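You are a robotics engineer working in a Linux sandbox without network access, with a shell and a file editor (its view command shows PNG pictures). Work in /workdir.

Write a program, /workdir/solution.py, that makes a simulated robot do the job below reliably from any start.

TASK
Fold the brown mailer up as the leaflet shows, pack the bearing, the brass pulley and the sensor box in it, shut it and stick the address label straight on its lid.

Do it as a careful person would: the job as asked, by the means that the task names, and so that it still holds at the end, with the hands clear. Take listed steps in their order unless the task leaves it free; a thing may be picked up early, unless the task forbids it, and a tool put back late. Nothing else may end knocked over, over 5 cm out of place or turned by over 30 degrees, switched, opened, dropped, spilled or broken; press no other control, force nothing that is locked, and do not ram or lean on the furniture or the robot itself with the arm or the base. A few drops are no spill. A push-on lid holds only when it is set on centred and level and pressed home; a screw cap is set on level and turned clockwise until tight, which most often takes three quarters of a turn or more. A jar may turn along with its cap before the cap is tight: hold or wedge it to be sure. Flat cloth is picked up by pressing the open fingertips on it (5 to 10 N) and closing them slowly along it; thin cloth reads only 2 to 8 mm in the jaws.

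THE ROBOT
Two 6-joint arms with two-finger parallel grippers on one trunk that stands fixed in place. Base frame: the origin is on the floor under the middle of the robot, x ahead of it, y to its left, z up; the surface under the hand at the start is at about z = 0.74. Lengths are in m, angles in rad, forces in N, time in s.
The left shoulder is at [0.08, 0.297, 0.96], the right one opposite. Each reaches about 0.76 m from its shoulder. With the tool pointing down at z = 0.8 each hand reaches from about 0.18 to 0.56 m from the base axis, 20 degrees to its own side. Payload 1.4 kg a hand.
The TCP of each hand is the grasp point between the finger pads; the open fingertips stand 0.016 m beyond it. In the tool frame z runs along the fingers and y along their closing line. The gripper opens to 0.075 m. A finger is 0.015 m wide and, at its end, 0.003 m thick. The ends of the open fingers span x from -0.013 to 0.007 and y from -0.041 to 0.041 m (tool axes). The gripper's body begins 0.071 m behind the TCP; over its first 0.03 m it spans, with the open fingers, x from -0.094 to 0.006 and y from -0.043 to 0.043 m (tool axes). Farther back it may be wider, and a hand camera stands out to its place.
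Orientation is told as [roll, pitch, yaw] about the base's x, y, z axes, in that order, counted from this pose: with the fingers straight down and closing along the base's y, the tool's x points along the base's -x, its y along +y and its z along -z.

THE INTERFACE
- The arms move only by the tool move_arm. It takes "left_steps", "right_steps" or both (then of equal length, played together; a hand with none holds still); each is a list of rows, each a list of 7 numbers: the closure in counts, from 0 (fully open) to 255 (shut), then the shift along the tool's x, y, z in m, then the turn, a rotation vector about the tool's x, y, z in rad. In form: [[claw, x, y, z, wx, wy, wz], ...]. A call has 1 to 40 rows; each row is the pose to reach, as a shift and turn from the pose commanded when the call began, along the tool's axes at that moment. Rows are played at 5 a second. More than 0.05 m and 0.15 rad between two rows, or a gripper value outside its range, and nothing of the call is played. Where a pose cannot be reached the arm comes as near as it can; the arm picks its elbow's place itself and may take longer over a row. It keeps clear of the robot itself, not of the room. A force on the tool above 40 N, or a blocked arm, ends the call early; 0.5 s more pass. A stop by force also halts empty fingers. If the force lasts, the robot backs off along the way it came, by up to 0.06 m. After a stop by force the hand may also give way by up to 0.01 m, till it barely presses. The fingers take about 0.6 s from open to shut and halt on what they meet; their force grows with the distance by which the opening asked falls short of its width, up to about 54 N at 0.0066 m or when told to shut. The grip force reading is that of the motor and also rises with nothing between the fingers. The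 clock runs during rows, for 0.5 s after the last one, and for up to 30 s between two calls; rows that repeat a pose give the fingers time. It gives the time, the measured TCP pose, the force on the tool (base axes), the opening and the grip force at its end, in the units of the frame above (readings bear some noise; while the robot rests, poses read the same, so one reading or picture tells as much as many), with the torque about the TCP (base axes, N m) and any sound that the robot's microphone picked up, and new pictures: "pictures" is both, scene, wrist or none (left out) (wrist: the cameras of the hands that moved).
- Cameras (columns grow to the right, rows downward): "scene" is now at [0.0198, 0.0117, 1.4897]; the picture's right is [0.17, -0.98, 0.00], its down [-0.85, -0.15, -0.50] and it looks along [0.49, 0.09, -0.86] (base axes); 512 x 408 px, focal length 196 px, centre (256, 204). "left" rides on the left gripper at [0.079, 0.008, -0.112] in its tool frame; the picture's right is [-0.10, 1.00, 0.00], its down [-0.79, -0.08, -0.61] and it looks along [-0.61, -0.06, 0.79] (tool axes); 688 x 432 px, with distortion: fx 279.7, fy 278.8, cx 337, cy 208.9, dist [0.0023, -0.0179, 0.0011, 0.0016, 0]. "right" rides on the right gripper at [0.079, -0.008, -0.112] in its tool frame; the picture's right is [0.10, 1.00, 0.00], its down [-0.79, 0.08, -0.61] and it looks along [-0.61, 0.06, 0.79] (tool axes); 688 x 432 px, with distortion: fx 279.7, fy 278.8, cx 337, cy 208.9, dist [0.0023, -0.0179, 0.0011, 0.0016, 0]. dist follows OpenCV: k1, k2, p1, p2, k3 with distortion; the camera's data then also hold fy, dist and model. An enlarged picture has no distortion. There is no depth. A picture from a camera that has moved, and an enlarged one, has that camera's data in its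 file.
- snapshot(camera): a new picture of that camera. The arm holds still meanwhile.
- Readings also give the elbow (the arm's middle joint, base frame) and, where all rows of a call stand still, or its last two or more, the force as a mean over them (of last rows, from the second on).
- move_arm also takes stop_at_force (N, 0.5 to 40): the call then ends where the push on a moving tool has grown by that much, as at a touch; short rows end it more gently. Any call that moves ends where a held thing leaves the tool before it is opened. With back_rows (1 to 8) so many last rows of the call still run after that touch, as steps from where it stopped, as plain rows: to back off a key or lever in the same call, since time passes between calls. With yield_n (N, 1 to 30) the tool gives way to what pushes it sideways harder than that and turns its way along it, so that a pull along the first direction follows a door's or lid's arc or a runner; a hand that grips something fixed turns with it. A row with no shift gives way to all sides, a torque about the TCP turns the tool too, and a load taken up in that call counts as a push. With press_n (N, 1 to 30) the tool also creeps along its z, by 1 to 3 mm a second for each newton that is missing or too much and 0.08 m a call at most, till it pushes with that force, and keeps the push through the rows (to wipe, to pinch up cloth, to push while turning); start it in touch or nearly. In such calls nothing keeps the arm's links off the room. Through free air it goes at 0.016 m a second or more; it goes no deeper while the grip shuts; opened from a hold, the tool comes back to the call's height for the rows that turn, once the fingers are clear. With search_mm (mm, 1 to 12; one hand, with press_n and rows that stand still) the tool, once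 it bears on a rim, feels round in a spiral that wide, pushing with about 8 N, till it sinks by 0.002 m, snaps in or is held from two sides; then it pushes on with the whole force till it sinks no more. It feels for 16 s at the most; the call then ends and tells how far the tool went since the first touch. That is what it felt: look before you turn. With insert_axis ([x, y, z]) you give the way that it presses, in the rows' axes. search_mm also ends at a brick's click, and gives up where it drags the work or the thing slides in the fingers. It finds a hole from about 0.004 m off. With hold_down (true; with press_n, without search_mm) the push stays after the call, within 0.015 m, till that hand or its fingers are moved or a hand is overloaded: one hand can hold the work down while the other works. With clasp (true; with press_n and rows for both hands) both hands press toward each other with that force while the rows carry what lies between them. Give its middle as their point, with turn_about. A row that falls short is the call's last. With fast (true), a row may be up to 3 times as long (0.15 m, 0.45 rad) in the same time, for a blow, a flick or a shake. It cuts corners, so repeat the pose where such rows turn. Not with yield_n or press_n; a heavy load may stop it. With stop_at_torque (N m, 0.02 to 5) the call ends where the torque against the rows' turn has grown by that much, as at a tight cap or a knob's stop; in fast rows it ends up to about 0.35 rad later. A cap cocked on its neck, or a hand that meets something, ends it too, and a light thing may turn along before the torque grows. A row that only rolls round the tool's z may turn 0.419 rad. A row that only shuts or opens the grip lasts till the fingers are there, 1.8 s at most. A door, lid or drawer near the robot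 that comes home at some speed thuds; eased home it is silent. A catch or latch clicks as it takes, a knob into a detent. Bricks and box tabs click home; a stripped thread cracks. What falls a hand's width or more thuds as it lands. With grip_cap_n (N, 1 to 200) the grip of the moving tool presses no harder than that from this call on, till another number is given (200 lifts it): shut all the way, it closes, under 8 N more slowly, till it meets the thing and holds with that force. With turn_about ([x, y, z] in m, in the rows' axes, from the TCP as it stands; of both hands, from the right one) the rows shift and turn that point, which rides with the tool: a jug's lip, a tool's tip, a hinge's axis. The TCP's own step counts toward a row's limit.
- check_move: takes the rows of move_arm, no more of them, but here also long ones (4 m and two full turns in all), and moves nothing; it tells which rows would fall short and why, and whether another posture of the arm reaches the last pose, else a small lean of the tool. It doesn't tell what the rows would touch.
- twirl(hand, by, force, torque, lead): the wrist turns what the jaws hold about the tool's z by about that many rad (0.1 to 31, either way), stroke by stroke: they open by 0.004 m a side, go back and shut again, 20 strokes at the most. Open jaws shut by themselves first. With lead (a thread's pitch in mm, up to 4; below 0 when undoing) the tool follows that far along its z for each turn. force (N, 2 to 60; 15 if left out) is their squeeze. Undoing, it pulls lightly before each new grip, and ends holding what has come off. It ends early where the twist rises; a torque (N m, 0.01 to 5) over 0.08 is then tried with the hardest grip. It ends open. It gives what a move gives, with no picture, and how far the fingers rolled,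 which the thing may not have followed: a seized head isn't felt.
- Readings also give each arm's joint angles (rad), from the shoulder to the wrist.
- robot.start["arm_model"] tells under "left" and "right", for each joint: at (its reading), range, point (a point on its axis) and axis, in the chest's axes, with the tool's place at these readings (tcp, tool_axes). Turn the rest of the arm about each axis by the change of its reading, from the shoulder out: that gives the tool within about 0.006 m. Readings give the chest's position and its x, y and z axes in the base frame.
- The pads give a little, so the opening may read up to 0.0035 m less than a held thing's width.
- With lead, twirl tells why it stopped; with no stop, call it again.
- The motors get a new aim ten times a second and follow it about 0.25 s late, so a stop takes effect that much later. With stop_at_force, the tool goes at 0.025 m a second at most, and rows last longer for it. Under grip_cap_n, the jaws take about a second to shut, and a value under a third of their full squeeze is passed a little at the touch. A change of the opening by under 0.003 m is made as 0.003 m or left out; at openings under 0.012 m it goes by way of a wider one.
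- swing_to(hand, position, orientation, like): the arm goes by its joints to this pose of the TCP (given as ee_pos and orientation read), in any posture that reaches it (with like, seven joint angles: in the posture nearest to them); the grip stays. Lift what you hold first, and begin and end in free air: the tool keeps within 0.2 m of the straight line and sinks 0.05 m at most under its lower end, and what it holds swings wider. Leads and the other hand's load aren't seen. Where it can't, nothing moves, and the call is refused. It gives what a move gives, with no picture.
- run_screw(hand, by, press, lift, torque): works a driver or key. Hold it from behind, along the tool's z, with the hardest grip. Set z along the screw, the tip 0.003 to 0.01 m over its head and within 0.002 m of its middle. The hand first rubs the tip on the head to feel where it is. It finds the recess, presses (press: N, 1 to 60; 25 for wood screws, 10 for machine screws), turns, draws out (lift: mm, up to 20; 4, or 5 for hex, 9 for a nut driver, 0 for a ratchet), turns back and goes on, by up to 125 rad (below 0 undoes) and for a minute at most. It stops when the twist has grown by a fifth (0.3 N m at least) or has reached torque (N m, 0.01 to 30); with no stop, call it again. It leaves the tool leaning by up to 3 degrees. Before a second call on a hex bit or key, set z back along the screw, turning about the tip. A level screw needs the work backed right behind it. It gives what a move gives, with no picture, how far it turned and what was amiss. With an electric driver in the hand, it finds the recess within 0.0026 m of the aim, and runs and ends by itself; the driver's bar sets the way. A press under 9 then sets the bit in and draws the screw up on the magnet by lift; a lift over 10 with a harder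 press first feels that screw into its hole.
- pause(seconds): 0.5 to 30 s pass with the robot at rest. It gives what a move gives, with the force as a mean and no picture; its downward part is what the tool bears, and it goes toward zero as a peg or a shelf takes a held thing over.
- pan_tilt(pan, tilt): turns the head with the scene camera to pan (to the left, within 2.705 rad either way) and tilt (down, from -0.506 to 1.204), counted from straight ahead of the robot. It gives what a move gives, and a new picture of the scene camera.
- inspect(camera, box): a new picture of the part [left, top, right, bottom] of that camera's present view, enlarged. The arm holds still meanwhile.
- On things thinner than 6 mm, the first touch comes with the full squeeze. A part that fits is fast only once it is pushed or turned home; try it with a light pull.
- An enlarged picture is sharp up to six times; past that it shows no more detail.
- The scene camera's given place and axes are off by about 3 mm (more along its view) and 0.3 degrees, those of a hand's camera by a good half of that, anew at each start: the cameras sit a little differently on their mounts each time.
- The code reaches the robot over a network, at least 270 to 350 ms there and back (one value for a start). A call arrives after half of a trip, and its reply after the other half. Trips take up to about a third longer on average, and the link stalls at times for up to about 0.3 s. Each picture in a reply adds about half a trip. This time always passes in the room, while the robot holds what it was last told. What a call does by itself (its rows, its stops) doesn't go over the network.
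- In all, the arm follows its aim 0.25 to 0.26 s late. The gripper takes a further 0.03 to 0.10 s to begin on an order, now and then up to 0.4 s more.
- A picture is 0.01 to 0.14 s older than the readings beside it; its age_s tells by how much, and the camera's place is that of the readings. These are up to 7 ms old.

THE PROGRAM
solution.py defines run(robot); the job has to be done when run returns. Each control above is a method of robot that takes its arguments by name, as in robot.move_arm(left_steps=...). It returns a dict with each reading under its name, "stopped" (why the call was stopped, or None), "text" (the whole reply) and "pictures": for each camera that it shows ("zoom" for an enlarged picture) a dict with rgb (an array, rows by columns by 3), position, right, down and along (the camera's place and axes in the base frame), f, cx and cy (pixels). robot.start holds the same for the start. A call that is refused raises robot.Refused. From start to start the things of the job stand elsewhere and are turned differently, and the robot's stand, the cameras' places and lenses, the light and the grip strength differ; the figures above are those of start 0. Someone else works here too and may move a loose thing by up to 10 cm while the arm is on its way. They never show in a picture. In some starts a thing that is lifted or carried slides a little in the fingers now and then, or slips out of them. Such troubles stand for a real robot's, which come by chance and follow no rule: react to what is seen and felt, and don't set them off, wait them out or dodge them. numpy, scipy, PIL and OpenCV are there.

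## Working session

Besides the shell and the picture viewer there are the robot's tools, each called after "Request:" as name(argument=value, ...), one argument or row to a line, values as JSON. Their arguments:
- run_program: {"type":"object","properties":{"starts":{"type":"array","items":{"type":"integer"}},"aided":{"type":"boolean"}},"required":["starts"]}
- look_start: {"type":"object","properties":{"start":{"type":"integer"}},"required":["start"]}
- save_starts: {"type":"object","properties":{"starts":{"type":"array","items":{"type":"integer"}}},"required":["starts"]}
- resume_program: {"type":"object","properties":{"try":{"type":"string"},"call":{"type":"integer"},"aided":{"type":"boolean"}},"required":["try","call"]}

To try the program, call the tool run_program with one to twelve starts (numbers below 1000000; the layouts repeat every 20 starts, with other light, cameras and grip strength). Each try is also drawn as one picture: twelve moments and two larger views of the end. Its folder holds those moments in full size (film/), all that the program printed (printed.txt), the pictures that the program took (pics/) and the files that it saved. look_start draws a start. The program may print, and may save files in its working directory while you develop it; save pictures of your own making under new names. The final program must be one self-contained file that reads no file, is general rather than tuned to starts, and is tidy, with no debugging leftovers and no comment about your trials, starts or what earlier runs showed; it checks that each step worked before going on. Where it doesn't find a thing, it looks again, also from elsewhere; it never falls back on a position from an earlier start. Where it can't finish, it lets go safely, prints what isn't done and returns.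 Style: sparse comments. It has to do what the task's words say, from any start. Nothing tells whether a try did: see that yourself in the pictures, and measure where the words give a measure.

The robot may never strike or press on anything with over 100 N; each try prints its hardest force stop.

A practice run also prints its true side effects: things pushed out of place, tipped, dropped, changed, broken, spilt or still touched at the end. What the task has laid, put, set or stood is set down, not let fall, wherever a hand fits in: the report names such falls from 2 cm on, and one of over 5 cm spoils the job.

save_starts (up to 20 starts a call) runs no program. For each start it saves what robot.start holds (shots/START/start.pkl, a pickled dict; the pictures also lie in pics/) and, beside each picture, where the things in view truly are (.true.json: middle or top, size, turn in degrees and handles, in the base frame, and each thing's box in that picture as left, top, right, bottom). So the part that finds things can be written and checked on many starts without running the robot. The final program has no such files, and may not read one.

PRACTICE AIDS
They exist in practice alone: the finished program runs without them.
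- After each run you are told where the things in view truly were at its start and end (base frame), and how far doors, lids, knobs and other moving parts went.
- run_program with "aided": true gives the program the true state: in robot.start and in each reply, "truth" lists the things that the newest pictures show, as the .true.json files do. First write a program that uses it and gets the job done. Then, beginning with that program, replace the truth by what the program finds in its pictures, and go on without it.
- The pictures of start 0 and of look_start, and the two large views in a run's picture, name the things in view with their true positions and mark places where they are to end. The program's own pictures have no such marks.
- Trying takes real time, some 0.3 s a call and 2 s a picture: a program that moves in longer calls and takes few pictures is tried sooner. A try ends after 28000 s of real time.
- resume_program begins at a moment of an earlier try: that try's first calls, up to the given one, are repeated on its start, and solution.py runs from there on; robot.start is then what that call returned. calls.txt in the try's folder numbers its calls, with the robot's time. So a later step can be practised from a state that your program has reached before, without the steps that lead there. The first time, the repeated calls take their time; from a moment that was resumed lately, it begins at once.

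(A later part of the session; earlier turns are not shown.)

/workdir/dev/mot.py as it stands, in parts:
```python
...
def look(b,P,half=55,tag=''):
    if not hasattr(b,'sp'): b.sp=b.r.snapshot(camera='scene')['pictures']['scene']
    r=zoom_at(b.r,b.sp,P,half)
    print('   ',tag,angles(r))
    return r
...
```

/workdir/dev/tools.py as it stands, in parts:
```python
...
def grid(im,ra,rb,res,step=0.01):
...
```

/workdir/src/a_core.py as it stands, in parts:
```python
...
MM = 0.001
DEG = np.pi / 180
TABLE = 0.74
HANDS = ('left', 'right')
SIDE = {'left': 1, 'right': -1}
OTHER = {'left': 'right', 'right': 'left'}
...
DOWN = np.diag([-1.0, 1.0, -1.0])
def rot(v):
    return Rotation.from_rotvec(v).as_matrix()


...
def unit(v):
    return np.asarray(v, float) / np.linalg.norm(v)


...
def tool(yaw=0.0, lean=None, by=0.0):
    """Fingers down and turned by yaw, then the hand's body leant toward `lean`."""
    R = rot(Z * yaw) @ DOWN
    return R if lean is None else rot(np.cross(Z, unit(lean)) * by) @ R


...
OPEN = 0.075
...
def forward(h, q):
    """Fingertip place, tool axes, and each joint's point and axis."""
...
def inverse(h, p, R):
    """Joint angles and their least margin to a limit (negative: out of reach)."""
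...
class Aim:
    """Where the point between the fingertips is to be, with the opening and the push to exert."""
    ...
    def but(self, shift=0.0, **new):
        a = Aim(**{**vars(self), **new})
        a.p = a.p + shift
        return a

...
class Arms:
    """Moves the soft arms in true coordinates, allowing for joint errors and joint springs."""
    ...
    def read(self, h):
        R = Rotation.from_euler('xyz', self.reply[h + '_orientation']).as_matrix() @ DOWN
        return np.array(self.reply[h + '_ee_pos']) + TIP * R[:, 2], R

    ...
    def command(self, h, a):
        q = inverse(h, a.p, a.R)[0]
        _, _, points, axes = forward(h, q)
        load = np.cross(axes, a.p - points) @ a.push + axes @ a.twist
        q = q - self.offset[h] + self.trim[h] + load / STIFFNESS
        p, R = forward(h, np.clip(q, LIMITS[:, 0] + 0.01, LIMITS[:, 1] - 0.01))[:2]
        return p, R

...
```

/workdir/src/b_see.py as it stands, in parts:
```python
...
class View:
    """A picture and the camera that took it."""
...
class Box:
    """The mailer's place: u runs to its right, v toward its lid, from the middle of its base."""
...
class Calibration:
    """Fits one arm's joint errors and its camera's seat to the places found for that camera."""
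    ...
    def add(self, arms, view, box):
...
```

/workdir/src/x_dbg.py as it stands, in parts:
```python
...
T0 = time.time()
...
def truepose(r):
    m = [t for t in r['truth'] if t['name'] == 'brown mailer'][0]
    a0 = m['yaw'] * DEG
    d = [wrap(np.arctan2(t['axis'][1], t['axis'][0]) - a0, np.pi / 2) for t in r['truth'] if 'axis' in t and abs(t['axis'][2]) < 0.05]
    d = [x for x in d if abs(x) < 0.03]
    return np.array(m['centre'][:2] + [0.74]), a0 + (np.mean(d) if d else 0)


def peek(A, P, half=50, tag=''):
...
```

View /tmp/m.png

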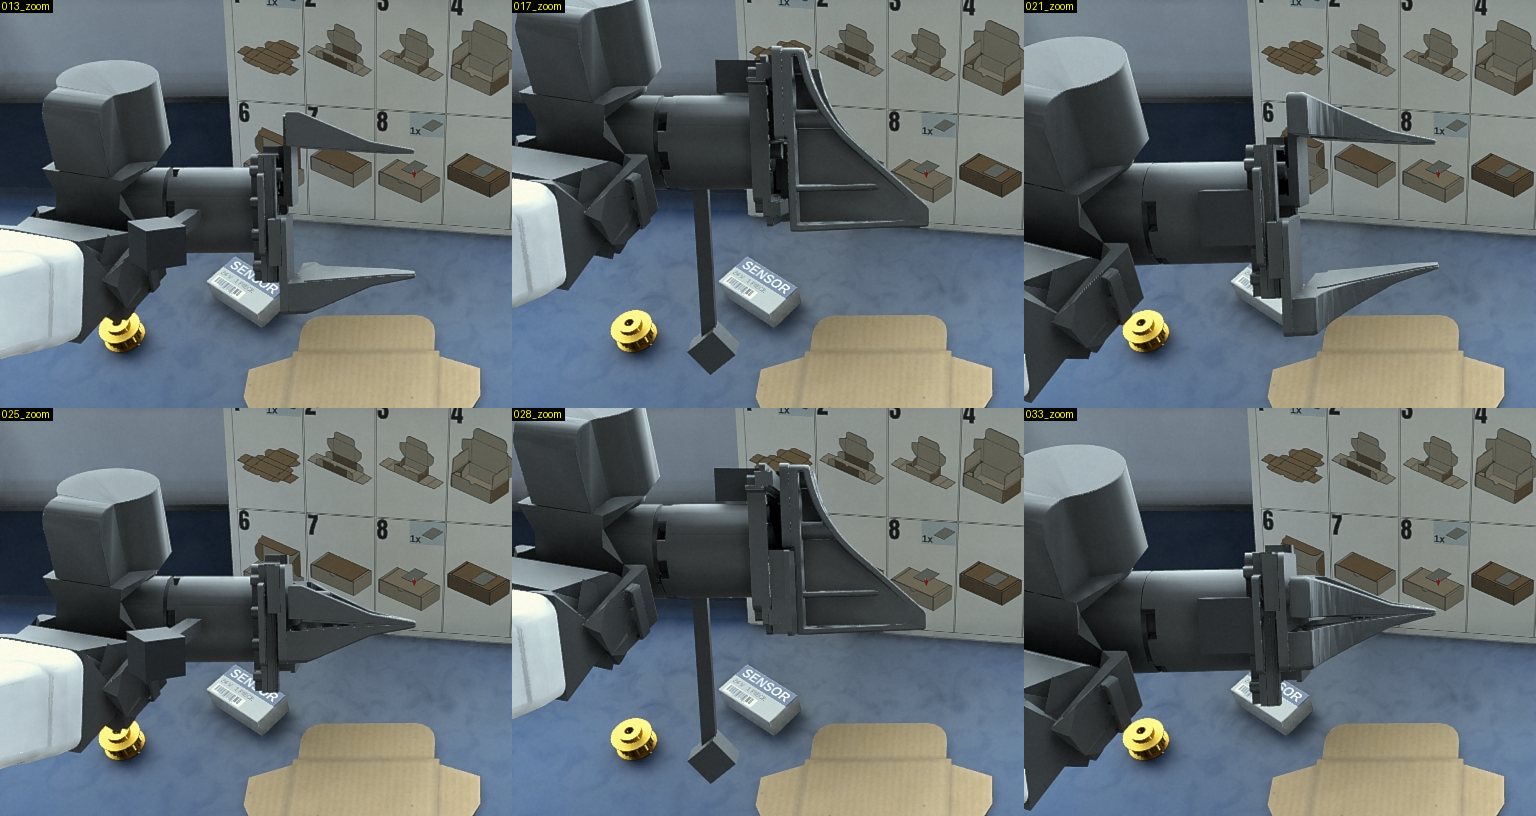

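```bash
cd /workdir; cat > src/c_fold.py <<'E'


# ---------------------------------------------------------------- folding

def polar(angle):
    return np.array([np.cos(angle * DEG), np.sin(angle * DEG)])


def span(a, b, step):
    return np.linspace(a, b, int(np.ceil(abs(b - a) / step)) + 1)


class Folder:
    """Folds the mailer. Places are in mm: toward the hand's own side, toward the lid, and up."""

    def __init__(self, arms, box):
        self.arms, self.box = arms, box
        self.rise = {h: 0.0 for h in HANDS}

    def axes(self, h):
        return self.box.R * [-SIDE[h], 1, 1]

    def aim(self, h, at, pose, gap=0, push=(0, 0, 0), finger=None):
        """pose: the camera's turn from the front to the hand's own side, then the leans to that side and the front."""
        M = self.axes(h)
        yaw, out, front = np.array(pose) * DEG
        up = unit(M @ [np.tan(out), -np.tan(front), 1])
        R = tool(self.box.yaw + np.pi / 2 - SIDE[h] * yaw, up + 1e-9 * X, np.arccos(up[2]))
        lever = np.zeros(3) if finger is None else R[:, 1] * np.sign(R[:, 1] @ M @ finger) * gap * MM / 2
        p = self.box.centre + M @ at * MM + Z * self.rise[h]
        return Aim(p - lever, R, gap * MM, M @ push, np.cross(lever, M @ push))

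    def touched(self, h):
        """Takes the height at which the fingertip bears as the true one."""
        a = self.arms.aim[h]
        self.rise[h] += np.clip(self.arms.pose(h)[0][2] - a.p[2] - 0.1 * MM * a.push[2], -8 * MM, 8 * MM)

    def hold(self, h, u, v, pose, force=18):
        a = self.aim(h, (u, v, 4), pose)
        return [a.but(Z * 0.07), a.but(Z * 0.004), a.but(push=-Z * force)]

    def land(self, h, at, pose, gap=0, finger=None):
        a = self.aim(h, (*at, 1), pose, gap, (0, 0, -5), finger)
        return [a.but(Z * 0.07, push=0 * Z, twist=0 * Z), a.but(Z * 0.006, push=0 * Z, twist=0 * Z), a, a]

    def clear(self, h, by=0.07):
        a = self.arms.aim[h].but(push=0 * Z, twist=0 * Z)
        return [a, a.but(Z * by)]

    def back_wall(self, h):
        """Turns up a wing of the lid, and by it bends the back wall over."""
        A, o = self.arms, OTHER[h]
        A.go({h: self.land(h, (134, 160), (0, 10, 22), 36, X), o: self.hold(o, 45, -5, (80, 25, 12))})
        self.touched(h)
        self.note('landed', h, o)

        def wing(t, r, gap, out, push):
            u, z = (77, 1.3) + r * polar(t)
            return self.aim(h, (u + 1.3 * np.sin(t * DEG), 160, z), (0, out, 22), gap, push, X)

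        way = [wing(0, 45, 36, 10, (-5, 0, -2.5))] * 3 + [wing(0, 45, 36, 10, (-4, 0, -1))]
        way += [wing(t, 45, 36, 10, (-3, 0, 0)).but(-Z * 0.002) for t in span(6, 42, 9)]
        A.go({h: way})
        self.note('wing lifted', h, o, look=(77, 160))
        way = [wing(60, 36, 28, 6, (-2, 0, 0)), wing(75, 30, 20, 3, (-2, 0, 0)), wing(90, 27, 14, 0, (-2, 0, 0))]
        grip = self.aim(h, (77, 160, 28.3), (0, 0, 22))
        A.go({h: way + [grip] * 5}, grip_cap_n=self.pinch)
        self.note('wing pinched', h, o, look=(77, 160))

        def carry(wall, lid, lean, push):
            pin = (51.5, 1.3) + 53 * polar(wall) + 54 * polar(lid) + 36 * polar(lid + 90)
            return self.aim(h, (77, *(pin - 10 * polar(90 + lean))), (0, 0, lean), 0, (0, *push))

        way = [carry(t, t * 0.12, 22 + t * 0.12, min(1, t / 70) * 4 * polar(90 + t)) for t in span(8, 88, 10)]
        A.go({h: way})
        self.note('wall 88', h, o, look=(0, 51))
        way = [carry(t, t - 78, 33, (4 + (t - 88) * 0.09) * polar(180 + (t - 88) * 1.4)) for t in span(95, 143, 8)]
        A.go({h: way + way[-1:]})
        self.note('wall 143', h, o, look=(0, 51))
        way = [carry(t, 65 - (143 - t) * 0.4, 33, (0, 0)) for t in span(133, 83, 12)]
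        A.go({h: way + [way[-1].but(gap=0.03)] * 2 + [way[-1].but(-way[-1].R[:, 2] * 0.05, gap=0.03)]})
        self.note('released', h, o, look=(0, 51))

    def front_wall(self, h):
        A, o = self.arms, OTHER[h]
        pose = (90, 20, 10)
        A.go({h: self.land(h, (50, -118), pose, 36, -Y), o: self.clear(o, 0.02) + self.hold(o, 55, 15, (10, 28, 20))[1:]})
        self.touched(h)
        self.note('landed', h, o)

        def wall(t, r, push, gap=36):
            v, z = (-51.5, 1.3) + r * polar(180 - t) + 1.3 * polar(270 - t)
            return self.aim(h, (50, v, z), pose, gap, (0, *push), -Y)

        way = [wall(0, 54, (7, -2.5))] * 3 + [wall(0, 54, (6, -1))] + [wall(t, 54, (5, 0)).but(-Z * 0.001) for t in span(5, 45, 8)]
        A.go({h: way})
        self.note('front lifted', h, o, look=(0, -51))
        way = [wall(t, max(40, 54 - (t - 45) * 0.4), (2 + t * 0.033) * polar(min(0, 90 - t))) for t in span(55, 143, 11)]
        A.go({h: way + way[-1:]})
        self.note('front 143', h, o, look=(0, -51))
        way = [wall(t, 42, (0, 0)) for t in span(128, 68, 20)]
        A.go({h: way + [way[-1].but(Z * 0.04)]})
        self.note('released', h, o, look=(0, -51))
E
cat > dev/model.py <<'E'
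"""Offline clearance checker."""
from scipy.spatial import ConvexHull
def _box(x,y,h): return [(a,b,c) for a in x for b in y for c in h]
def _cyl(c,axis,r,l0,l1,n=10):
    axis=unit(axis); e=unit(np.cross(axis,[0.3,0.5,0.8])); f=np.cross(axis,e)
    return np.array([np.array(c)+axis*l+r*(e*np.cos(t)+f*np.sin(t)) for l in (l0,l1) for t in np.linspace(0,2*np.pi,n,endpoint=False)])
def hand_parts(h,a):
    g=a.gap*500; parts={}
    for s in (-1,1):
        L=[((-4,6),2.5,0),((-27,6),6.5,26),((-63,8),20,60),((-94,9),25,69),((-94,9),25,76)]
        for k in range(4):
            parts['f%d%+d'%(k,s)]=sum([_box(x,(s*g,s*(g+t)),(hh,)) for x,t,hh in L[k:k+2]],[])
    parts['body']=_box((-94,6),(-43,43),(76,98))
    parts['motor']=_cyl((-44,0,0),(0,0,1),29,98,210)
    parts['cam']=_box((68,97),(-14,14),(114,142))
    parts['stalk']=_box((-20,70),(-4,4),(120,130))
    out={k:a.p+(np.array(v,float)*[1,1,-1]*MM)@a.R.T for k,v in parts.items()}
    q=inverse(h,a.p,a.R)[0]; _,_,P,ax=forward(h,q)
    out['j5']=_cyl(P[4],ax[4],0.033,-0.085,0.085)
    out['link']=_cyl(P[3],P[4]-P[3],0.04,-0.03,0.09)
    out['fore']=_cyl(P[2],P[3]-P[2],0.045,0,0.25)
    return out
def hull_points(V,step=0.006):
    H=ConvexHull(V); out=[V]
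    for s in H.simplices:
        for i in range(3):
            a,b=V[s[i]],V[s[(i+1)%3]]; n=int(np.linalg.norm(b-a)/step)
            if n: out.append(a+(b-a)*np.linspace(0,1,n+2)[1:-1,None])
    return np.vstack(out)
def sdist(V,P):
    E=ConvexHull(V).equations
    return (P@E[:,:3].T+E[:,3]).max(1).min()
def fill(poly,step=3.0):
    poly=np.array(poly,np.float32); lo,hi=poly.min(0),poly.max(0)
    G=[(x,y) for x in np.arange(lo[0],hi[0],step*1.5) for y in np.arange(lo[1],hi[1],step*1.5) if cv2.pointPolygonTest(poly,(float(x),float(y)),False)>=0]
    for a,b in zip(poly,np.roll(poly,-1,0)):
        G+=[a+(b-a)*t for t in np.linspace(0,1,int(np.linalg.norm(b-a)/step)+2)]
    return np.c_[np.array(G),np.full(len(G),1.3)]
def _m(p,su,sv): return [(u*su,v*sv) for u,v in p]
_ear=[(85,55.2),(129.5,55.2),(133.3,59.5),(133.3,87.5),(107.5,102),(85,103.5)]
_wing=[(77,107.5),(80.5,107.5),(92.8,112.9),(100.8,119.5),(110.5,131.5),(122,150.9),(122,183),(77,199)]
def _rect(u0,u1,v0,v1): return [(u0,v0),(u1,v0),(u1,v1),(u0,v1)]
PAN={'front':(None,(0,-51.5),(-1,0),_rect(-86,86,-105.7,-51.5)),'back':(None,(0,51.5),(1,0),_rect(-86,86,51.5,104.5)),
     'lid':('back',(0,104.5),(1,0),_rect(-78,78,104.5,204.5)),'flap':('lid',(0,204.5),(1,0),[(-73,204.5),(73,204.5),(73,235),(58,252),(-58,252),(-73,235)])}
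for n,s in (('r',1),('l',-1)):
    PAN[n+'fe']=('front',(85*s,0),(0,-s),_m(_ear,s,-1)); PAN[n+'be']=('back',(85*s,0),(0,-s),_m(_ear,s,1))
    PAN[n+'wing']=('lid',(77*s,0),(0,-s),_m(_wing,s,1))
    PAN[n+'out']=(None,(88.3*s,0),(0,-s),_m(_rect(88.3,141.5,-53.5,53.5),s,1))
    PAN[n+'top']=(n+'out',(141.5*s,0),(0,-s),_m(_rect(141.5,148,-50,50),s,1))
    PAN[n+'in']=(n+'top',(148*s,0),(0,-s),_m(_rect(148,200.5,-48,48),s,1))
PTS={k:fill(v[3]) for k,v in PAN.items()}
def panels(box,ang):
    out={}
    for k in PAN:
        P=PTS[k]; j=k
        while j:
            par,c,ax,_=PAN[j]; c=np.array([*c,1.3])
            P=(P-c)@rot(np.array([*ax,0])*ang.get(j,0)*DEG).T+c; j=par
        out[k]=box.centre+P@box.R.T*MM
    return out
class Mock(Arms):
    def __init__(self,box):
        self.box=box; self.aim={h:PARK[h] for h in HANDS}; self.ang={}; self.skip=(); self.log=[]; self.rows_n=0
        self.offset={h:np.zeros(6) for h in HANDS}; self.trim={h:np.zeros(6) for h in HANDS}; self.sent={h:self.command(h,PARK[h]) for h in HANDS}
        self.every=2
    def pose(self,h): return self.aim[h].p,self.aim[h].R
    def gap(self,h): return self.aim[h].gap
    def settle(self,*a,**k): pass
    def go(self,ways,step=0.035,turn=0.135,pictures='none',**o):
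        rows={h:self.rows(h,w,step,turn) for h,w in ways.items()}; n=max(map(len,rows.values())); self.rows_n+=n+4.5
        pan=panels(self.box,self.ang); res={}
        def rec(key,val,what):
            if val<res.get(key,(9e9,))[0]: res[key]=(val,what)
        for i in range(n):
            for h,r in rows.items():
                a,q,Q=r[min(i,len(r)-1)]; self.aim[h]=a; self.sent[h]=(q,Q)
                rec(h[0]+' reach',min(inverse(h,q,Q)[1],inverse(h,a.p,a.R)[1])*100,'')
            if i%self.every and i!=n-1: continue
            parts={h:hand_parts(h,self.aim[h]) for h in HANDS}
            for h in rows:
                allp=np.vstack(list(parts[h].values())); low=allp[allp[:,2]<0.87]
                if len(low): rec(h[0]+' x',low[:,0].min()*1000,'')
                for k,V in parts[h].items():
                    if k[:2]!='f0': rec(h[0]+' z',(V[:,2].min()-TABLE)*1000,k)
                    if k in('fore','link'): continue
                    for pn,P in pan.items():
                        if pn in self.skip or P[:,2].max()<TABLE+0.003: continue
                        rec(h[0]+' box',sdist(V,P)*1000,'%s/%s@%d'%(k,pn,i))
            if np.linalg.norm(self.aim['left'].p-self.aim['right'].p)<0.35:
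                for k,V in parts['left'].items():
                    P=hull_points(V,0.012)
                    for k2,V2 in parts['right'].items():
                        if np.linalg.norm(V.mean(0)-V2.mean(0))<0.22: rec('hands',sdist(V2,P)*1000,'%s/%s@%d'%(k,k2,i))
        self.log.append('  %2d rows: '%n+' | '.join('%s %d %s'%(k,v[0],v[1]) for k,v in sorted(res.items()) if not(k.endswith(' z') and v[0]>15) and not(k.endswith(' x') and v[0]>200) and not (k.endswith('box') and v[0]>25) and not (k.endswith('reach') and v[0]>50)))
        print(self.log[-1]); return True
PARK = {h: Aim([0.25, 0.5 * SIDE[h], 0.99], DOWN, OPEN) for h in HANDS}
E
cat > dev/chk1.py <<'E'
import sys
for f in ('src/a_core.py','src/b_see.py','src/c_fold.py','dev/model.py'): exec(open('/workdir/'+f).read())
x,y,yaw=map(float,sys.argv[1:4])
box=Box((x,y),yaw*DEG); A=Mock(box); F=Folder(A,box); F.pinch=25
F.note=lambda t,*a,**k:print(t)
F.touched=lambda h:None
F.back_wall('right')
A.ang=dict(back=80,lid=-40,rwing=45)
F.front_wall('right')
print(A.rows_n/5)
E
python3 dev/chk1.py 0.37 0 -90
```

```text
  21 rows: hands 71 f2-1/cam@16 | l reach 16  | r reach 15 
landed
  10 rows: hands 49 j5/cam@9 | r reach 16 
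wing lifted
   8 rows: hands 28 j5/cam@2 | r reach 2 
wing pinched
   9 rows: hands 17 j5/body@8 | r reach 4 
wall 88
   8 rows: hands -5 j5/body@4
wall 143
  11 rows: hands -6 j5/body@2
released
  19 rows: hands -10 j5/body@4 | l box 0 f2+1/lwing@18
landed
  11 rows: hands 8 cam/f2-1@0
front lifted
  10 rows: hands 0 body/f3-1@8 | r box 24 f3-1/rwing@8
front 143
   7 rows: hands 0 body/f3-1@0
released
31.8
```

```bash
cd /workdir; sed -i 's/_cyl(P\[4\],ax\[4\],0.033,-0.085,0.085)/_cyl(P[4],ax[4],0.033,-0.04,0.085)/' dev/model.py
cat > /tmp/r.py <<'E'
for f in ('src/a_core.py','src/b_see.py','src/c_fold.py','dev/model.py'): exec(open('/workdir/'+f).read())
for x0,y0 in ((0.33,0),(0.35,0),(0.37,0),(0.35,0.1),(0.35,-0.05)):
  box=Box((x0,y0),-90*DEG); F=Folder(Mock(box),box)
  for h in HANDS:
    print(x0,y0,h,[[int(100*inverse(h,*(lambda a:(a.p,a.R))(F.aim(h,(u,155,z),(0,out,fr))))[1]) for fr in (15,22,30,38)] for u,z,out in ((116,0,10),(77,28,0))])
E
python3 /tmp/r.py
```

```text
0.33 0 left [[43, 59, 82, 110], [22, 36, 57, 84]]
0.33 0 right [[43, 59, 82, 110], [22, 36, 57, 84]]
0.35 0 left [[28, 44, 67, 96], [8, 22, 43, 70]]
0.35 0 right [[28, 44, 67, 96], [8, 22, 43, 70]]
0.37 0 left [[13, 29, 52, 81], [-6, 7, 29, 57]]
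0.37 0 right [[13, 29, 52, 81], [-6, 7, 29, 57]]
0.35 0.1 left [[48, 64, 88, 117], [35, 50, 73, 103]]
0.35 0.1 right [[-5, 9, 31, 58], [-31, -18, 1, 25]]
0.35 -0.05 left [[13, 28, 51, 78], [-10, 3, 23, 49]]
0.35 -0.05 right [[40, 56, 80, 109], [23, 37, 60, 88]]
```

```bash
cd /workdir; python3 - <<'E'
s=open('src/c_fold.py').read()
s=s.replace("""        p = self.box.centre + M @ at * MM + Z * self.rise[h]
""","""        corner = max(4 * R[2, 0], -6 * R[2, 0]) + 2.5 * abs(R[2, 1])
        p = self.box.centre + M @ at * MM + Z * (self.rise[h] + corner * MM)
""")
s=s.replace("""        self.rise[h] += np.clip(self.arms.pose(h)[0][2] - a.p[2] - 0.1 * MM * a.push[2], -8 * MM, 8 * MM)""",
"""        self.rise[h] += np.clip(self.arms.pose(h)[0][2] - a.p[2] - 0.1 * MM * a.push[2], -8 * MM, 8 * MM)""")
s=s.replace("self.aim(h, (u, v, 4), pose)","self.aim(h, (u, v, 2.6), pose)").replace("(*at, 1), pose","(*at, 0), pose")
s=s.replace("(0, 10, 22)","(0, 10, 32)").replace("(0, out, 22)","(0, out, 32)").replace("(77, 160, 28.3), (0, 0, 22)","(77, 157, 25), (0, 0, 32)")
s=s.replace("self.hold(o, 45, -5, (80, 25, 12))","self.hold(o, 60, -5, (75, 35, 12))")
s=s.replace("160, z), (0, out","157, z), (0, out").replace("(134, 160)","(134, 157)")
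s=s.replace("54 * polar(lid) + 36 * polar(lid + 90)","47.2 * polar(lid) + 35.4 * polar(lid + 90)").replace("(pin - 10 * polar(90 + lean))","(pin - 10 * polar(90 + lean) - (0, 3.2))")
s=s.replace("22 + t * 0.12","32 + t * 0.05").replace("carry(t, t * 0.12,","carry(t, t * 0.1,").replace(", 33, ",", 36, ")
s=s.replace("self.hold(o, 55, 15, (10, 28, 20))","self.hold(o, 62, 12, (50, 35, 15))")
s=s.replace("wing(90, 27, 14","wing(90, 24, 14")
s=s.replace("self.aim(h, (u + 1.3 * np.sin(t * DEG), 157, z), (0, out, 32), gap, push, X)","self.aim(h, (u + 1.3 * np.sin(t * DEG), 157, z - 1.3), (0, out, 32), gap, push, X)").replace("(-3, 0, 0)).but(-Z * 0.002)","(-3, 0, 0)).but(-Z * 0.001)")
open('src/c_fold.py','w').write(s)
E
python3 dev/chk1.py 0.37 0 -90;python3 dev/chk1.py 0.371 -0.027 -99
```

```text
  20 rows: hands 71 f3+1/f2+1@18 | l reach 16  | r reach 16 
landed
  10 rows: hands 55 body/f2+1@2 | r reach 47 
wing lifted
   8 rows: hands 50 f2-1/cam@2 | r reach 32 
wing pinched
   9 rows: hands 44 body/body@8 | r reach 35 
wall 88
   8 rows: hands 28 body/body@6
wall 143
  11 rows: hands 29 body/body@0
released
  16 rows: hands 2 j5/f2+1@4 | l box 12 body/lid@12
landed
  11 rows: hands 7 body/f2-1@2
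front lifted
  10 rows: hands -10 body/body@8
front 143
   7 rows: hands -10 body/body@0
released
31.0
  21 rows: hands 70 f3+1/f2+1@16 | l reach 16  | r reach 17 
landed
  10 rows: hands 55 body/f2+1@2
wing lifted
   8 rows: hands 50 f2-1/cam@2
wing pinched
   9 rows: hands 44 body/body@8
wall 88
   8 rows: hands 28 body/body@6
wall 143
  11 rows: hands 29 body/body@0
released
  16 rows: hands 3 j5/f2+1@4 | l box 12 body/lid@12
landed
  11 rows: hands 7 body/f2-1@2
front lifted
  10 rows: hands -10 body/body@8
front 143
   7 rows: hands -10 body/body@0
released
31.2
```

```bash
cd /workdir; python3 - <<'E'
s=open('src/c_fold.py').read()
i=s.index("    def front_wall")
s=s[:i]+'''    def steady(self, h):
        """The way to press the base down from the hand's own side."""
        return self.hold(h, 38, 18, (10, 25, 20))

    def aside(self, h):
        return self.aim(h, (150, -10, 125), (30, 20, 15))

    def front_wall(self, h):
        A, o = self.arms, OTHER[h]
        pose = (90, 30, 10)
        A.go({h: [self.aside(h)] + self.land(h, (60, -118), pose, 36, -Y), o: self.clear(o, 0.02) + self.steady(o)[1:]})
        self.touched(h)
        self.note('landed', h, o)

        def wall(t, r, push, gap=36):
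            v, z = (-51.5, 0) + r * polar(180 - t) + 1.3 * polar(270 - t) * (t > 45)
            return self.aim(h, (60, v, z), pose, gap, (0, *push), -Y)

        way = [wall(0, 54, (7, -2.5))] * 3 + [wall(0, 54, (6, -1))] + [wall(t, 54, (5, 0)).but(-Z * 0.001) for t in span(5, 45, 8)]
        A.go({h: way})
        self.note('front lifted', h, o, look=(0, -51))
        way = [wall(t, max(40, 54 - (t - 45) * 0.4), (2 + t * 0.033) * polar(min(0, 90 - t))) for t in span(55, 143, 11)]
        A.go({h: way + way[-1:]})
        self.note('front 143', h, o, look=(0, -51))
        way = [wall(t, 42, (0, 0)) for t in span(128, 68, 20)]
        A.go({h: way + [way[-1].but(Z * 0.04)]})
        self.note('released', h, o, look=(0, -51))

    def ear(self, h, end):
        """Sweeps an ear of the back (end 1) or front (end -1) wall round till it nearly meets its wall."""
        A = self.arms

        def at(t, r=35, push=0.0, z=12):
            u, v = (85, 54) + r * polar(-t) + 5 * polar(90 - t)
            f = push * polar(-90 - t)
            k = np.clip((t - 20) / 100, 0, 1)
            pose = (90 * k, 40 - 12 * k, 15) if end > 0 else (90, 30, 0)
            return self.aim(h, (u, v * end, z), pose, 0, (f[0], f[1] * end, 0))

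        start = at(-35, 40)
        side = self.axes(h) @ X
        A.go({h: [start.but(side * 0.045 + Z * 0.07), start.but(side * 0.04), start]})
        self.note('ear start', h)
        way = [at(t, 35, max(0, t) / 60) for t in span(-10, 155, 15)]
        A.go({h: way + way[-1:]})
        self.note('ear over', h, look=(85, 0))
        way = [at(t) for t in span(135, 65, 24)]
        A.go({h: way + [way[-1].but(side * 0.03 + Z * 0.06)]})
        self.note('ear free', h, look=(85, 0))

    def side_wall(self, h):
        """Curls a side up and over the ears, then squeezes it till its tab is in the slot."""
        A, v = self.arms, -22
        A.go({h: self.land(h, (216, v), (0, 4, 18))})
        self.touched(h)
        self.note('landed', h)

        def point(outer, top, r):
            inner = outer + 2 * top
            return (88.3, 1.3) + 53.2 * polar(outer) + 6.5 * polar(outer + top) + r * polar(inner) + 1.3 * polar(inner - 90)

        def curl(outer, top, r, push):
            u, z = point(outer, top, r)
            return self.aim(h, (u + 2.5, v, z - (outer > 0)), (0, 4, 18), 0, (push[0], 0, push[1]))

        way = [curl(0, 0, 52.5, (-5, -2.5))] * 3 + [curl(0, 0, 52.5, (-3.5, -1))]
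        way += [curl(t, t * 0.64, 52.5, (-2.5, 0)) for t in (2, 5, 9, 14, 20, 26)]
        A.go({h: way})
        self.note('side lifted', h, look=(120, 0))
        way = [curl(*k, (-2, 0)) for k in ((35, 21, 47), (47, 23, 42), (60, 26, 39), (75, 30, 37), (86, 34, 36), (93, 38, 36))]
        way += [curl(93, 43, 36, (-1.5, -1.5))]
        A.go({h: way})
        self.note('side over', h, look=(120, 0))

        def roll(top, gap=None):
            u, z = point(91, top, 38)
            return self.aim(h, (u, v, z), (0, 0, 18), gap or 93 - u, (0, 0, -1.5), -X)

        way = [roll(44, g) for g in (15, 30, 45, 60, 72)] + [roll(50, 72), roll(56, 66), roll(62, 54)]
        way += [roll(t) for t in (68, 74, 80)]
        A.go({h: way})
        self.note('side down', h, look=(85, 0))
        last = self.aim(h, (85, v, 12), (0, 0, 18))
        A.go({h: [last.but(gap=0.014)] + [last] * 6}, grip_cap_n=30)
        self.note('squeezed', h, look=(85, 0))
        A.go({h: [last.but(gap=0.03)] * 3 + [last.but(Z * 0.08, gap=0.03)]})
        self.note('side free', h, look=(85, 0))
'''
open('src/c_fold.py','w').write(s)
E
cat > dev/chk2.py <<'E'
import sys
for f in ('src/a_core.py','src/b_see.py','src/c_fold.py','dev/model.py'): exec(open('/workdir/'+f).read())
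x,y,yaw=map(float,sys.argv[1:4])
box=Box((x,y),yaw*DEG); A=Mock(box); F=Folder(A,box); F.pinch=25
F.note=lambda t,*a,**k:print(t)
F.touched=lambda h:None
A.aim['right']=F.aim('right',(77,60,150),(0,0,36)); A.aim['left']=F.hold('left',60,-5,(75,35,12))[-1]
A.sent={h:A.command(h,A.aim[h]) for h in HANDS}
A.ang=dict(back=80,lid=-40,rwing=45)
F.front_wall('right')
A.ang['front']=80
A.skip=['rbe']; F.ear('right',1); A.ang['rbe']=85
A.skip=['rfe']; F.ear('right',-1); A.ang['rfe']=85
A.skip=[]
A.go({'left':F.clear('left')+[F.aside('left')],'right':[F.aside('right')]}); A.go({'right':F.steady('right')})
A.skip=['lbe']; F.ear('left',1); A.ang['lbe']=85
A.skip=['lfe']; F.ear('left',-1); A.ang['lfe']=85
A.skip=['lbe','lfe']
F.side_wall('left')
print(A.rows_n/5)
E
python3 dev/chk2.py 0.37 0 -90
```

```text
  18 rows: hands 8 cam/f2-1@17 | l box 0 f3+1/lid@17
landed
  11 rows: hands 8 cam/f2-1@6
front lifted
  10 rows: hands 3 motor/f2-1@8 | r box 24 f3-1/rwing@8
front 143
   7 rows: hands 5 motor/f2-1@2
released
  17 rows: hands 6 link/f2-1@0 | r box 3 body/rwing@16
ear start
  20 rows: hands -7 body/body@18 | r box -10 body/rwing@4
ear over
  10 rows: hands 0 body/body@0 | r box -7 body/rwing@6
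ear free
  12 rows: hands 18 j5/f2-1@2 | r box 10 f1-1/front@11
ear start
  13 rows: hands 0 body/f2-1@12 | r box 6 f1-1/front@0
ear over
   6 rows: hands 1 body/f2-1@0 | r box 19 f1+1/front@0
ear free
  10 rows: hands 14 j5/f2-1@2 | l box 0 f3+1/lid@0
  10 rows: hands 72 body/f2+1@4 | r box -1 body/rwing@9
  10 rows: hands 82 body/j5@0 | l box -1 body/lwing@9
ear start
  20 rows: hands -9 f2+1/body@18 | l box 0 f2-1/lwing@4
ear over
  10 rows: hands -2 f2+1/body@0 | l box 10 body/lwing@6
ear free
  12 rows: hands 59 body/f2+1@11 | l box 10 f1+1/front@11
ear start
  13 rows: hands 0 f2+1/body@12 | l box 6 f1-1/front@0
ear over
   6 rows: hands 5 body/body@0 | l box 19 f1-1/front@0
ear free
  16 rows: hands 65 f2+1/f2+1@0
landed
  11 rows: hands 135 f3-1/f2+1@10
side lifted
   7 rows: hands 2 j5/j5@6
side over
  11 rows: hands 2 j5/j5@0 | l box 10 f2-1/lid@10
side down
   7 rows: hands 20 j5/j5@0 | l box 8 f2+1/lwing@0
squeezed
   6 rows: hands 20 j5/j5@0 | l box 8 f2+1/lwing@0
side free
76.2
```

```bash
cd /workdir; cat > dev/opt.py <<'E'
import sys,itertools
for f in ('src/a_core.py','src/b_see.py','src/c_fold.py','dev/model.py'): exec(open('/workdir/'+f).read())
class Rec(Mock):
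    def go(self,ways,step=0.035,turn=0.135,pictures='none',**o):
        for h,w in ways.items():
            r=self.rows(h,w,step,turn); self.aim[h]=r[-1][0]; self.sent[h]=r[-1][1:]
            if h=='right': self.seen+=[x[0] for x in r[::2]+r[-1:]]
        return True
box=Box((0.36,0.0),-90*DEG); A=Rec(box); F=Folder(A,box); F.pinch=25
F.note=lambda *a,**k:None; F.touched=lambda h:None
def sweep(fn):
    A.seen=[]; A.aim['right']=F.aside('right'); A.sent['right']=A.command('right',A.aim['right']); fn()
    P=np.vstack([hull_points(V,0.012) for a in A.seen for V in hand_parts('right',a).values()])
    return P[P[:,1]>-0.07]
def best(name,W,angs,**grid):
    B=np.vstack([P[P[:,2]>TABLE+0.005] for a in angs for P in panels(box,a).values()]); res=[]
    W=W[np.unique(np.round(W/0.004),axis=0,return_index=True)[1]]
    for u,v,yaw,out,fr in itertools.product(*grid.values()):
        a=F.aim('left',(u,v,2.6),(yaw,out,fr)); parts=hand_parts('left',a)
        def d(P):
            m=(9,'')
            for k,V in parts.items():
                Q=P[((P>V.min(0)-0.04)&(P<V.max(0)+0.04)).all(1)]
                if len(Q): m=min(m,(sdist(V,Q),k))
            return m
        db=d(B)
        if db[0]<0.003: continue
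        dw=d(W); allp=np.vstack(list(parts.values())); x=allp[allp[:,2]<0.87][:,0].min(); z=min(V[:,2].min() for k,V in parts.items() if k[0]!='f')-TABLE
        res.append((min(db[0]*1.5,dw[0]),(u,v,yaw,out,fr),'box %d %s hands %d %s x %d z %d'%(db[0]*1000,db[1],dw[0]*1000,dw[1],x*1000,z*1000)))
    print(name); [print('  ',r[1],r[2]) for r in sorted(res)[::-1][:6]]
if __name__=='__main__':
  b=dict(back=80,lid=-40,rwing=45); G=dict(u=(35,50,65),v=(-10,5,20),yaw=(0,25,50,75),out=(20,30,40),fr=(5,15,25))
  best('front',sweep(lambda:F.front_wall('right')),[dict(b,front=t) for t in (40,80,110,130,145)],**G)
  W=sweep(lambda:(F.ear('right',1),F.ear('right',-1)))
  best('ears1',W,[dict(b,front=80)],**G)
  b2=dict(back=80,lid=-40,lwing=45,front=80,lfe=88,lbe=88)
  best('ears2',W,[b2],**G)
  W=sweep(lambda:F.side_wall('right'))
  best('side',W,[dict(b2,lout=90,ltop=90,lin=90,front=90,back=90),dict(b2,lwing=0)],**G)
E
time python3 dev/opt.py
```

```text
front
   (65, 20, 25, 30, 25) box 5 body hands 17 body x 256 z 66
   (50, 20, 25, 40, 25) box 5 body hands 17 body x 255 z 56
   (65, 20, 25, 40, 25) box 5 body hands 29 body x 255 z 56
   (65, 20, 25, 20, 25) box 3 f2+1 hands 6 body x 258 z 73
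   (35, 20, 25, 40, 25) box 5 body hands 4 body x 255 z 56
   (50, 20, 25, 30, 25) box 5 f2+1 hands 3 body x 256 z 66
ears1
   (65, -10, 0, 30, 25) box 10 f2+1 hands 27 body x 222 z 61
   (65, -10, 0, 40, 25) box 9 f2+1 hands 9000  x 220 z 50
   (50, -10, 0, 30, 25) box 10 f2+1 hands 13 body x 222 z 61
   (65, 5, 25, 40, 25) box 12 body hands 13 body x 240 z 56
   (65, -10, 25, 40, 25) box 14 f3-1 hands 12 body x 225 z 56
   (65, -10, 0, 20, 25) box 12 f2+1 hands 10 j5 x 224 z 69
ears2
   (35, 20, 25, 40, 25) box 3 body hands -5 body x 255 z 56
   (35, 5, 25, 40, 25) box 5 f2+1 hands -5 body x 240 z 56
   (50, 5, 50, 40, 25) box 5 f1+1 hands -6 body x 263 z 54
   (35, 5, 25, 40, 15) box 3 body hands -7 body x 253 z 56
   (35, -10, 25, 40, 15) box 4 f2+1 hands -7 body x 238 z 56
   (50, -10, 75, 40, 15) box 5 f3-1 hands -8 body x 293 z 61
side
   (50, -10, 75, 30, 25) box 3 f1+1 hands 1 f2+1 x 282 z 67
   (35, -10, 25, 30, 25) box 5 f2+1 hands 1 j5 x 226 z 66
   (50, 5, 75, 30, 25) box 3 f1+1 hands 0 body x 297 z 67
   (35, 20, 75, 40, 25) box 6 f2+1 hands 0 body x 313 z 54
   (35, 5, 75, 40, 25) box 6 body hands 0 body x 298 z 54
   (35, -10, 75, 40, 15) box 5 f3-1 hands 0 body x 293 z 61
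real	0m53.797s
user	0m57.910s
sys	0m0.730s
```

```bash
cd /workdir; python3 - <<'E'
s=open('src/c_fold.py').read()
s=s.replace("(90 * k, 40 - 12 * k, 15) if end > 0 else (90, 30, 0)","(90 * k, 44 - 6 * k, 15) if end > 0 else (90, 30 + 8 * k, 0)")
a=s.index("        def curl(outer"); b=s.index("        self.note('side down'")
s=s[:a]+'''        def curl(outer, top, r, push, gap=0, out=4):
            u, z = point(outer, top, r)
            return self.aim(h, (u + 2.5 * (top < 44), v, z - (outer > 0)), (0, out, 18), gap, (push[0], 0, push[1]), -X)

        way = [curl(0, 0, 52.5, (-5, -2.5))] * 3 + [curl(0, 0, 52.5, (-3.5, -1))]
        way += [curl(t, t * 0.64, 52.5, (-2.5, 0)) for t in (2, 5, 9, 14, 20, 26)]
        A.go({h: way})
        self.note('side lifted', h, look=(120, 0))
        way = [curl(*k, (-2, 0), g, 8) for *k, g in ((35, 21, 47, 15), (47, 23, 42, 30), (60, 26, 39, 45), (75, 30, 37, 60),
                                                     (86, 34, 36, 70), (93, 38, 36, 70))]
        way += [curl(93, 43, 36, (-1.5, -1.5), 70, 8)]
        A.go({h: way})
        self.note('side over', h, look=(120, 0))
        way = [curl(91, top, 38, (0, -1.5), g, out) for top, g, out in
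               ((50, 66, 7), (56, 56, 6), (62, 44, 5), (68, 36, 4), (74, 29, 2), (80, 22, 0))]
        A.go({h: way})
'''+s[b:]
open('src/c_fold.py','w').write(s)
E
sed -i 's/^  best(.front.*$//; s/^  best(.ears1.*$//; s/G=dict(u=(35,50,65),v=(-10,5,20),yaw=(0,25,50,75),out=(20,30,40),fr=(5,15,25))/G=dict(u=(25,35,45),v=(-10,0,10),yaw=(0,15,30,50),out=(25,32,40),fr=(18,25,32))/' dev/opt.py; python3 dev/opt.py
```

```text
ears2
   (35, -10, 0, 25, 32) box 7 body hands 12 body x 212 z 62
   (45, 10, 15, 32, 32) box 4 f1+1 hands 11 body x 232 z 60
   (35, 0, 0, 25, 32) box 3 body hands 12 body x 222 z 62
   (45, 10, 30, 40, 32) box 3 f1+1 hands 7 body x 240 z 49
   (35, -10, 0, 32, 32) box 3 f2+1 hands 20 body x 211 z 56
   (45, 10, 30, 40, 25) box 6 f1+1 hands 5 body x 249 z 57
side
   (35, -10, 15, 25, 32) box 5 f3+1 hands 12 j5 x 213 z 66
   (25, -10, 0, 25, 32) box 5 f2+1 hands 12 j5 x 212 z 62
   (25, -10, 15, 32, 32) box 5 body hands 14 body x 212 z 60
   (35, 0, 15, 25, 32) box 5 f3+1 hands 8 j5 x 223 z 66
   (25, 0, 15, 32, 32) box 5 body hands 14 body x 222 z 60
   (25, -10, 15, 25, 32) box 9 body hands 7 body x 213 z 66
```

```bash
cd /workdir; python3 - <<'E'
s=open('src/c_fold.py').read()
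s=s.replace("return self.hold(h, 38, 18, (10, 25, 20))","return self.hold(h, 35, -8, (5, 28, 28))")
s=s.replace("self.clear(o, 0.02) + self.steady(o)[1:]})","self.clear(o, 0.02) + self.hold(o, 62, 20, (25, 35, 25))[1:]})")
open('src/c_fold.py','w').write(s)
s=open('src/x_dbg.py').read()
s+='''

PARK = {h: Aim([0.25, 0.5 * SIDE[h], 0.99], DOWN, OPEN) for h in HANDS}


def calibrate(A, box):
    cal = {h: Calibration(h) for h in HANDS}
    mid = box.at(0, 50)
    x = np.clip(mid[0], 0.33, 0.40); y = np.clip(mid[1], -0.08, 0.08)
    poses = [((0, .10, .10), -20), ((0, .13, .07), -70), ((-.03, .11, .12), -45)]
    for k, (d, yaw) in enumerate(poses):
        A.go({h: [Aim(np.array([x + d[0], y + d[1] * SIDE[h], TABLE + d[2]]), tool(yaw * DEG * SIDE[h], Y * SIDE[h], 0.15 if k != 1 else 0), OPEN)] for h in HANDS}, step=0.045, pictures='wrist')
        for h in HANDS:
            ok = cal[h].add(A, View(A.reply['pictures'][h]), box)
    for h in HANDS:
        print(h, len(cal[h].shots), np.round(cal[h].x[:6] / DEG, 2), np.round(cal[h].x[6:9] * 1000, 1))
        A.aim[h] = Aim(*A.pose(h), OPEN)
    return cal


class Counted:
    def __init__(self, robot):
        self.r, self.n, self.last = robot, 0, robot.start
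        self.start, self.Refused = robot.start, robot.Refused

    def __getattr__(self, name):
        def call(**k):
            self.n += 1
            self.last = getattr(self.r, name)(**k)
            return self.last
        return call


def note(F, tag, *hands, look=None):
    A = F.arms; o = '%3d [%.0f] %s:' % (A.robot.n, A.reply['time_s'], tag)
    for h in hands:
        p, R = A.pose(h); a = A.aim[h]; M = F.axes(h)
        o += ' %s %s err %s gap %.0f' % (h[0], np.round(M.T @ (p - F.box.centre) * 1000).astype(int), np.round(M.T @ (p - a.p) * 1000).astype(int), A.gap(h) * 1000)
        if tag == 'landed': o += ' rise %.1f' % (F.rise[h] * 1000)
    if 'click' in A.reply['text']: o += ' CLICK'
    print(o)
    if look is not None:
        r = peek(A, F.box.centre + F.axes(hands[0]) @ [look[0] * 0.5, look[1] * 0.5, 30] * MM, 55)


def staged(robot, make, stages):
    import glob
    robot = Counted(robot); key = lambda r: (r['time_s'], tuple(r['left_ee_pos']), tuple(r['right_ee_pos']))
    k0 = 0
    if robot.start['time_s'] > 0:
        for f in sorted(glob.glob('/workdir/runs/*/state_*_%.1f.pkl' % robot.start['time_s'])):
            st = pickle.load(open(f, 'rb'))
            if st[0] == key(robot.start): break
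        else:
            print('no state'); return
        _, done, robot.n, sa, sf = st
        F = make(robot, False); F.arms.__dict__.update(sa); F.__dict__.update(sf)
        k0 = [n for n, _ in stages].index(done) + 1
    else:
        F = make(robot, True)
    for name, fn in stages[k0:]:
        fn(F)
        print('== after', name, 'call', robot.n, 'real %d' % (time.time() - T0))
        plain = lambda o, skip: {k: v for k, v in vars(o).items() if k not in skip}
        save = (key(robot.last), name, robot.n, plain(F.arms, ('robot', 'reply')), plain(F, ('arms', 'robot')))
        pickle.dump(save, open('state_%s_%.1f.pkl' % (name, robot.last['time_s']), 'wb'))
'''
open('src/x_dbg.py','w').write(s)
E
cat > src/e5.py <<'E'


Folder.note = note
Folder.pinch = 25


def make(robot, fresh):
    A = Arms(robot)
    return Folder(A, Box(*truepose(robot.start)) if fresh else None)


def cal(F):
    F.arms.robot.pan_tilt(pan=0, tilt=1.1)
    F.cal = calibrate(F.arms, F.box)
    F.w = 'left' if F.box.at(0, 150)[1] > 0 else 'right'
    F.o = OTHER[F.w]


def relook(F):
    r = peek(F.arms, F.box.at(0, 30), 70, 'relook')
    if any(t['name'] == 'brown mailer' for t in r['truth']): F.box = Box(*truepose(r))


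def ears1(F):
    F.arms.go({F.w: [F.aside(F.w)], F.o: F.clear(F.o, 0.01) + F.steady(F.o)[1:]})
    F.ear(F.w, 1); F.ear(F.w, -1)


def swap(F, h):
    A, o = F.arms, OTHER[h]
    A.go({h: F.clear(h) + [F.aside(h)], o: [F.aside(o)]}); relook(F); A.go({o: F.steady(o)})


def ears2(F):
    swap(F, F.o); F.ear(F.o, 1); F.ear(F.o, -1)


def side2(F):
    swap(F, F.w); F.side_wall(F.w)


def end(F):
    F.arms.go({h: F.clear(h) + [F.aside(h), PARK[h]] for h in HANDS}); relook(F)
    F.arms.robot.pan_tilt(pan=2, tilt=-0.4)


def run(robot):
    staged(robot, make, [('cal', cal), ('back', lambda F: F.back_wall(F.w)), ('front', lambda F: F.front_wall(F.w)), ('end', end)])
E
cat > mk <<'E'
#!/bin/bash
cd /workdir; cat src/a_core.py src/b_see.py src/c_fold.py src/x_dbg.py src/$1.py > solution.py; python3 -m py_compile solution.py
E
chmod +x mk; ./mk e5; cat > lg <<'E'
#!/bin/bash
for f in /workdir/runs/$1*/log.txt; do echo "## $f"; sed -E 's/ [a-z]+=-?0\b//g; s/ +/ /g' $f; done
E
chmod +x lg
```

```text
(no output)
```

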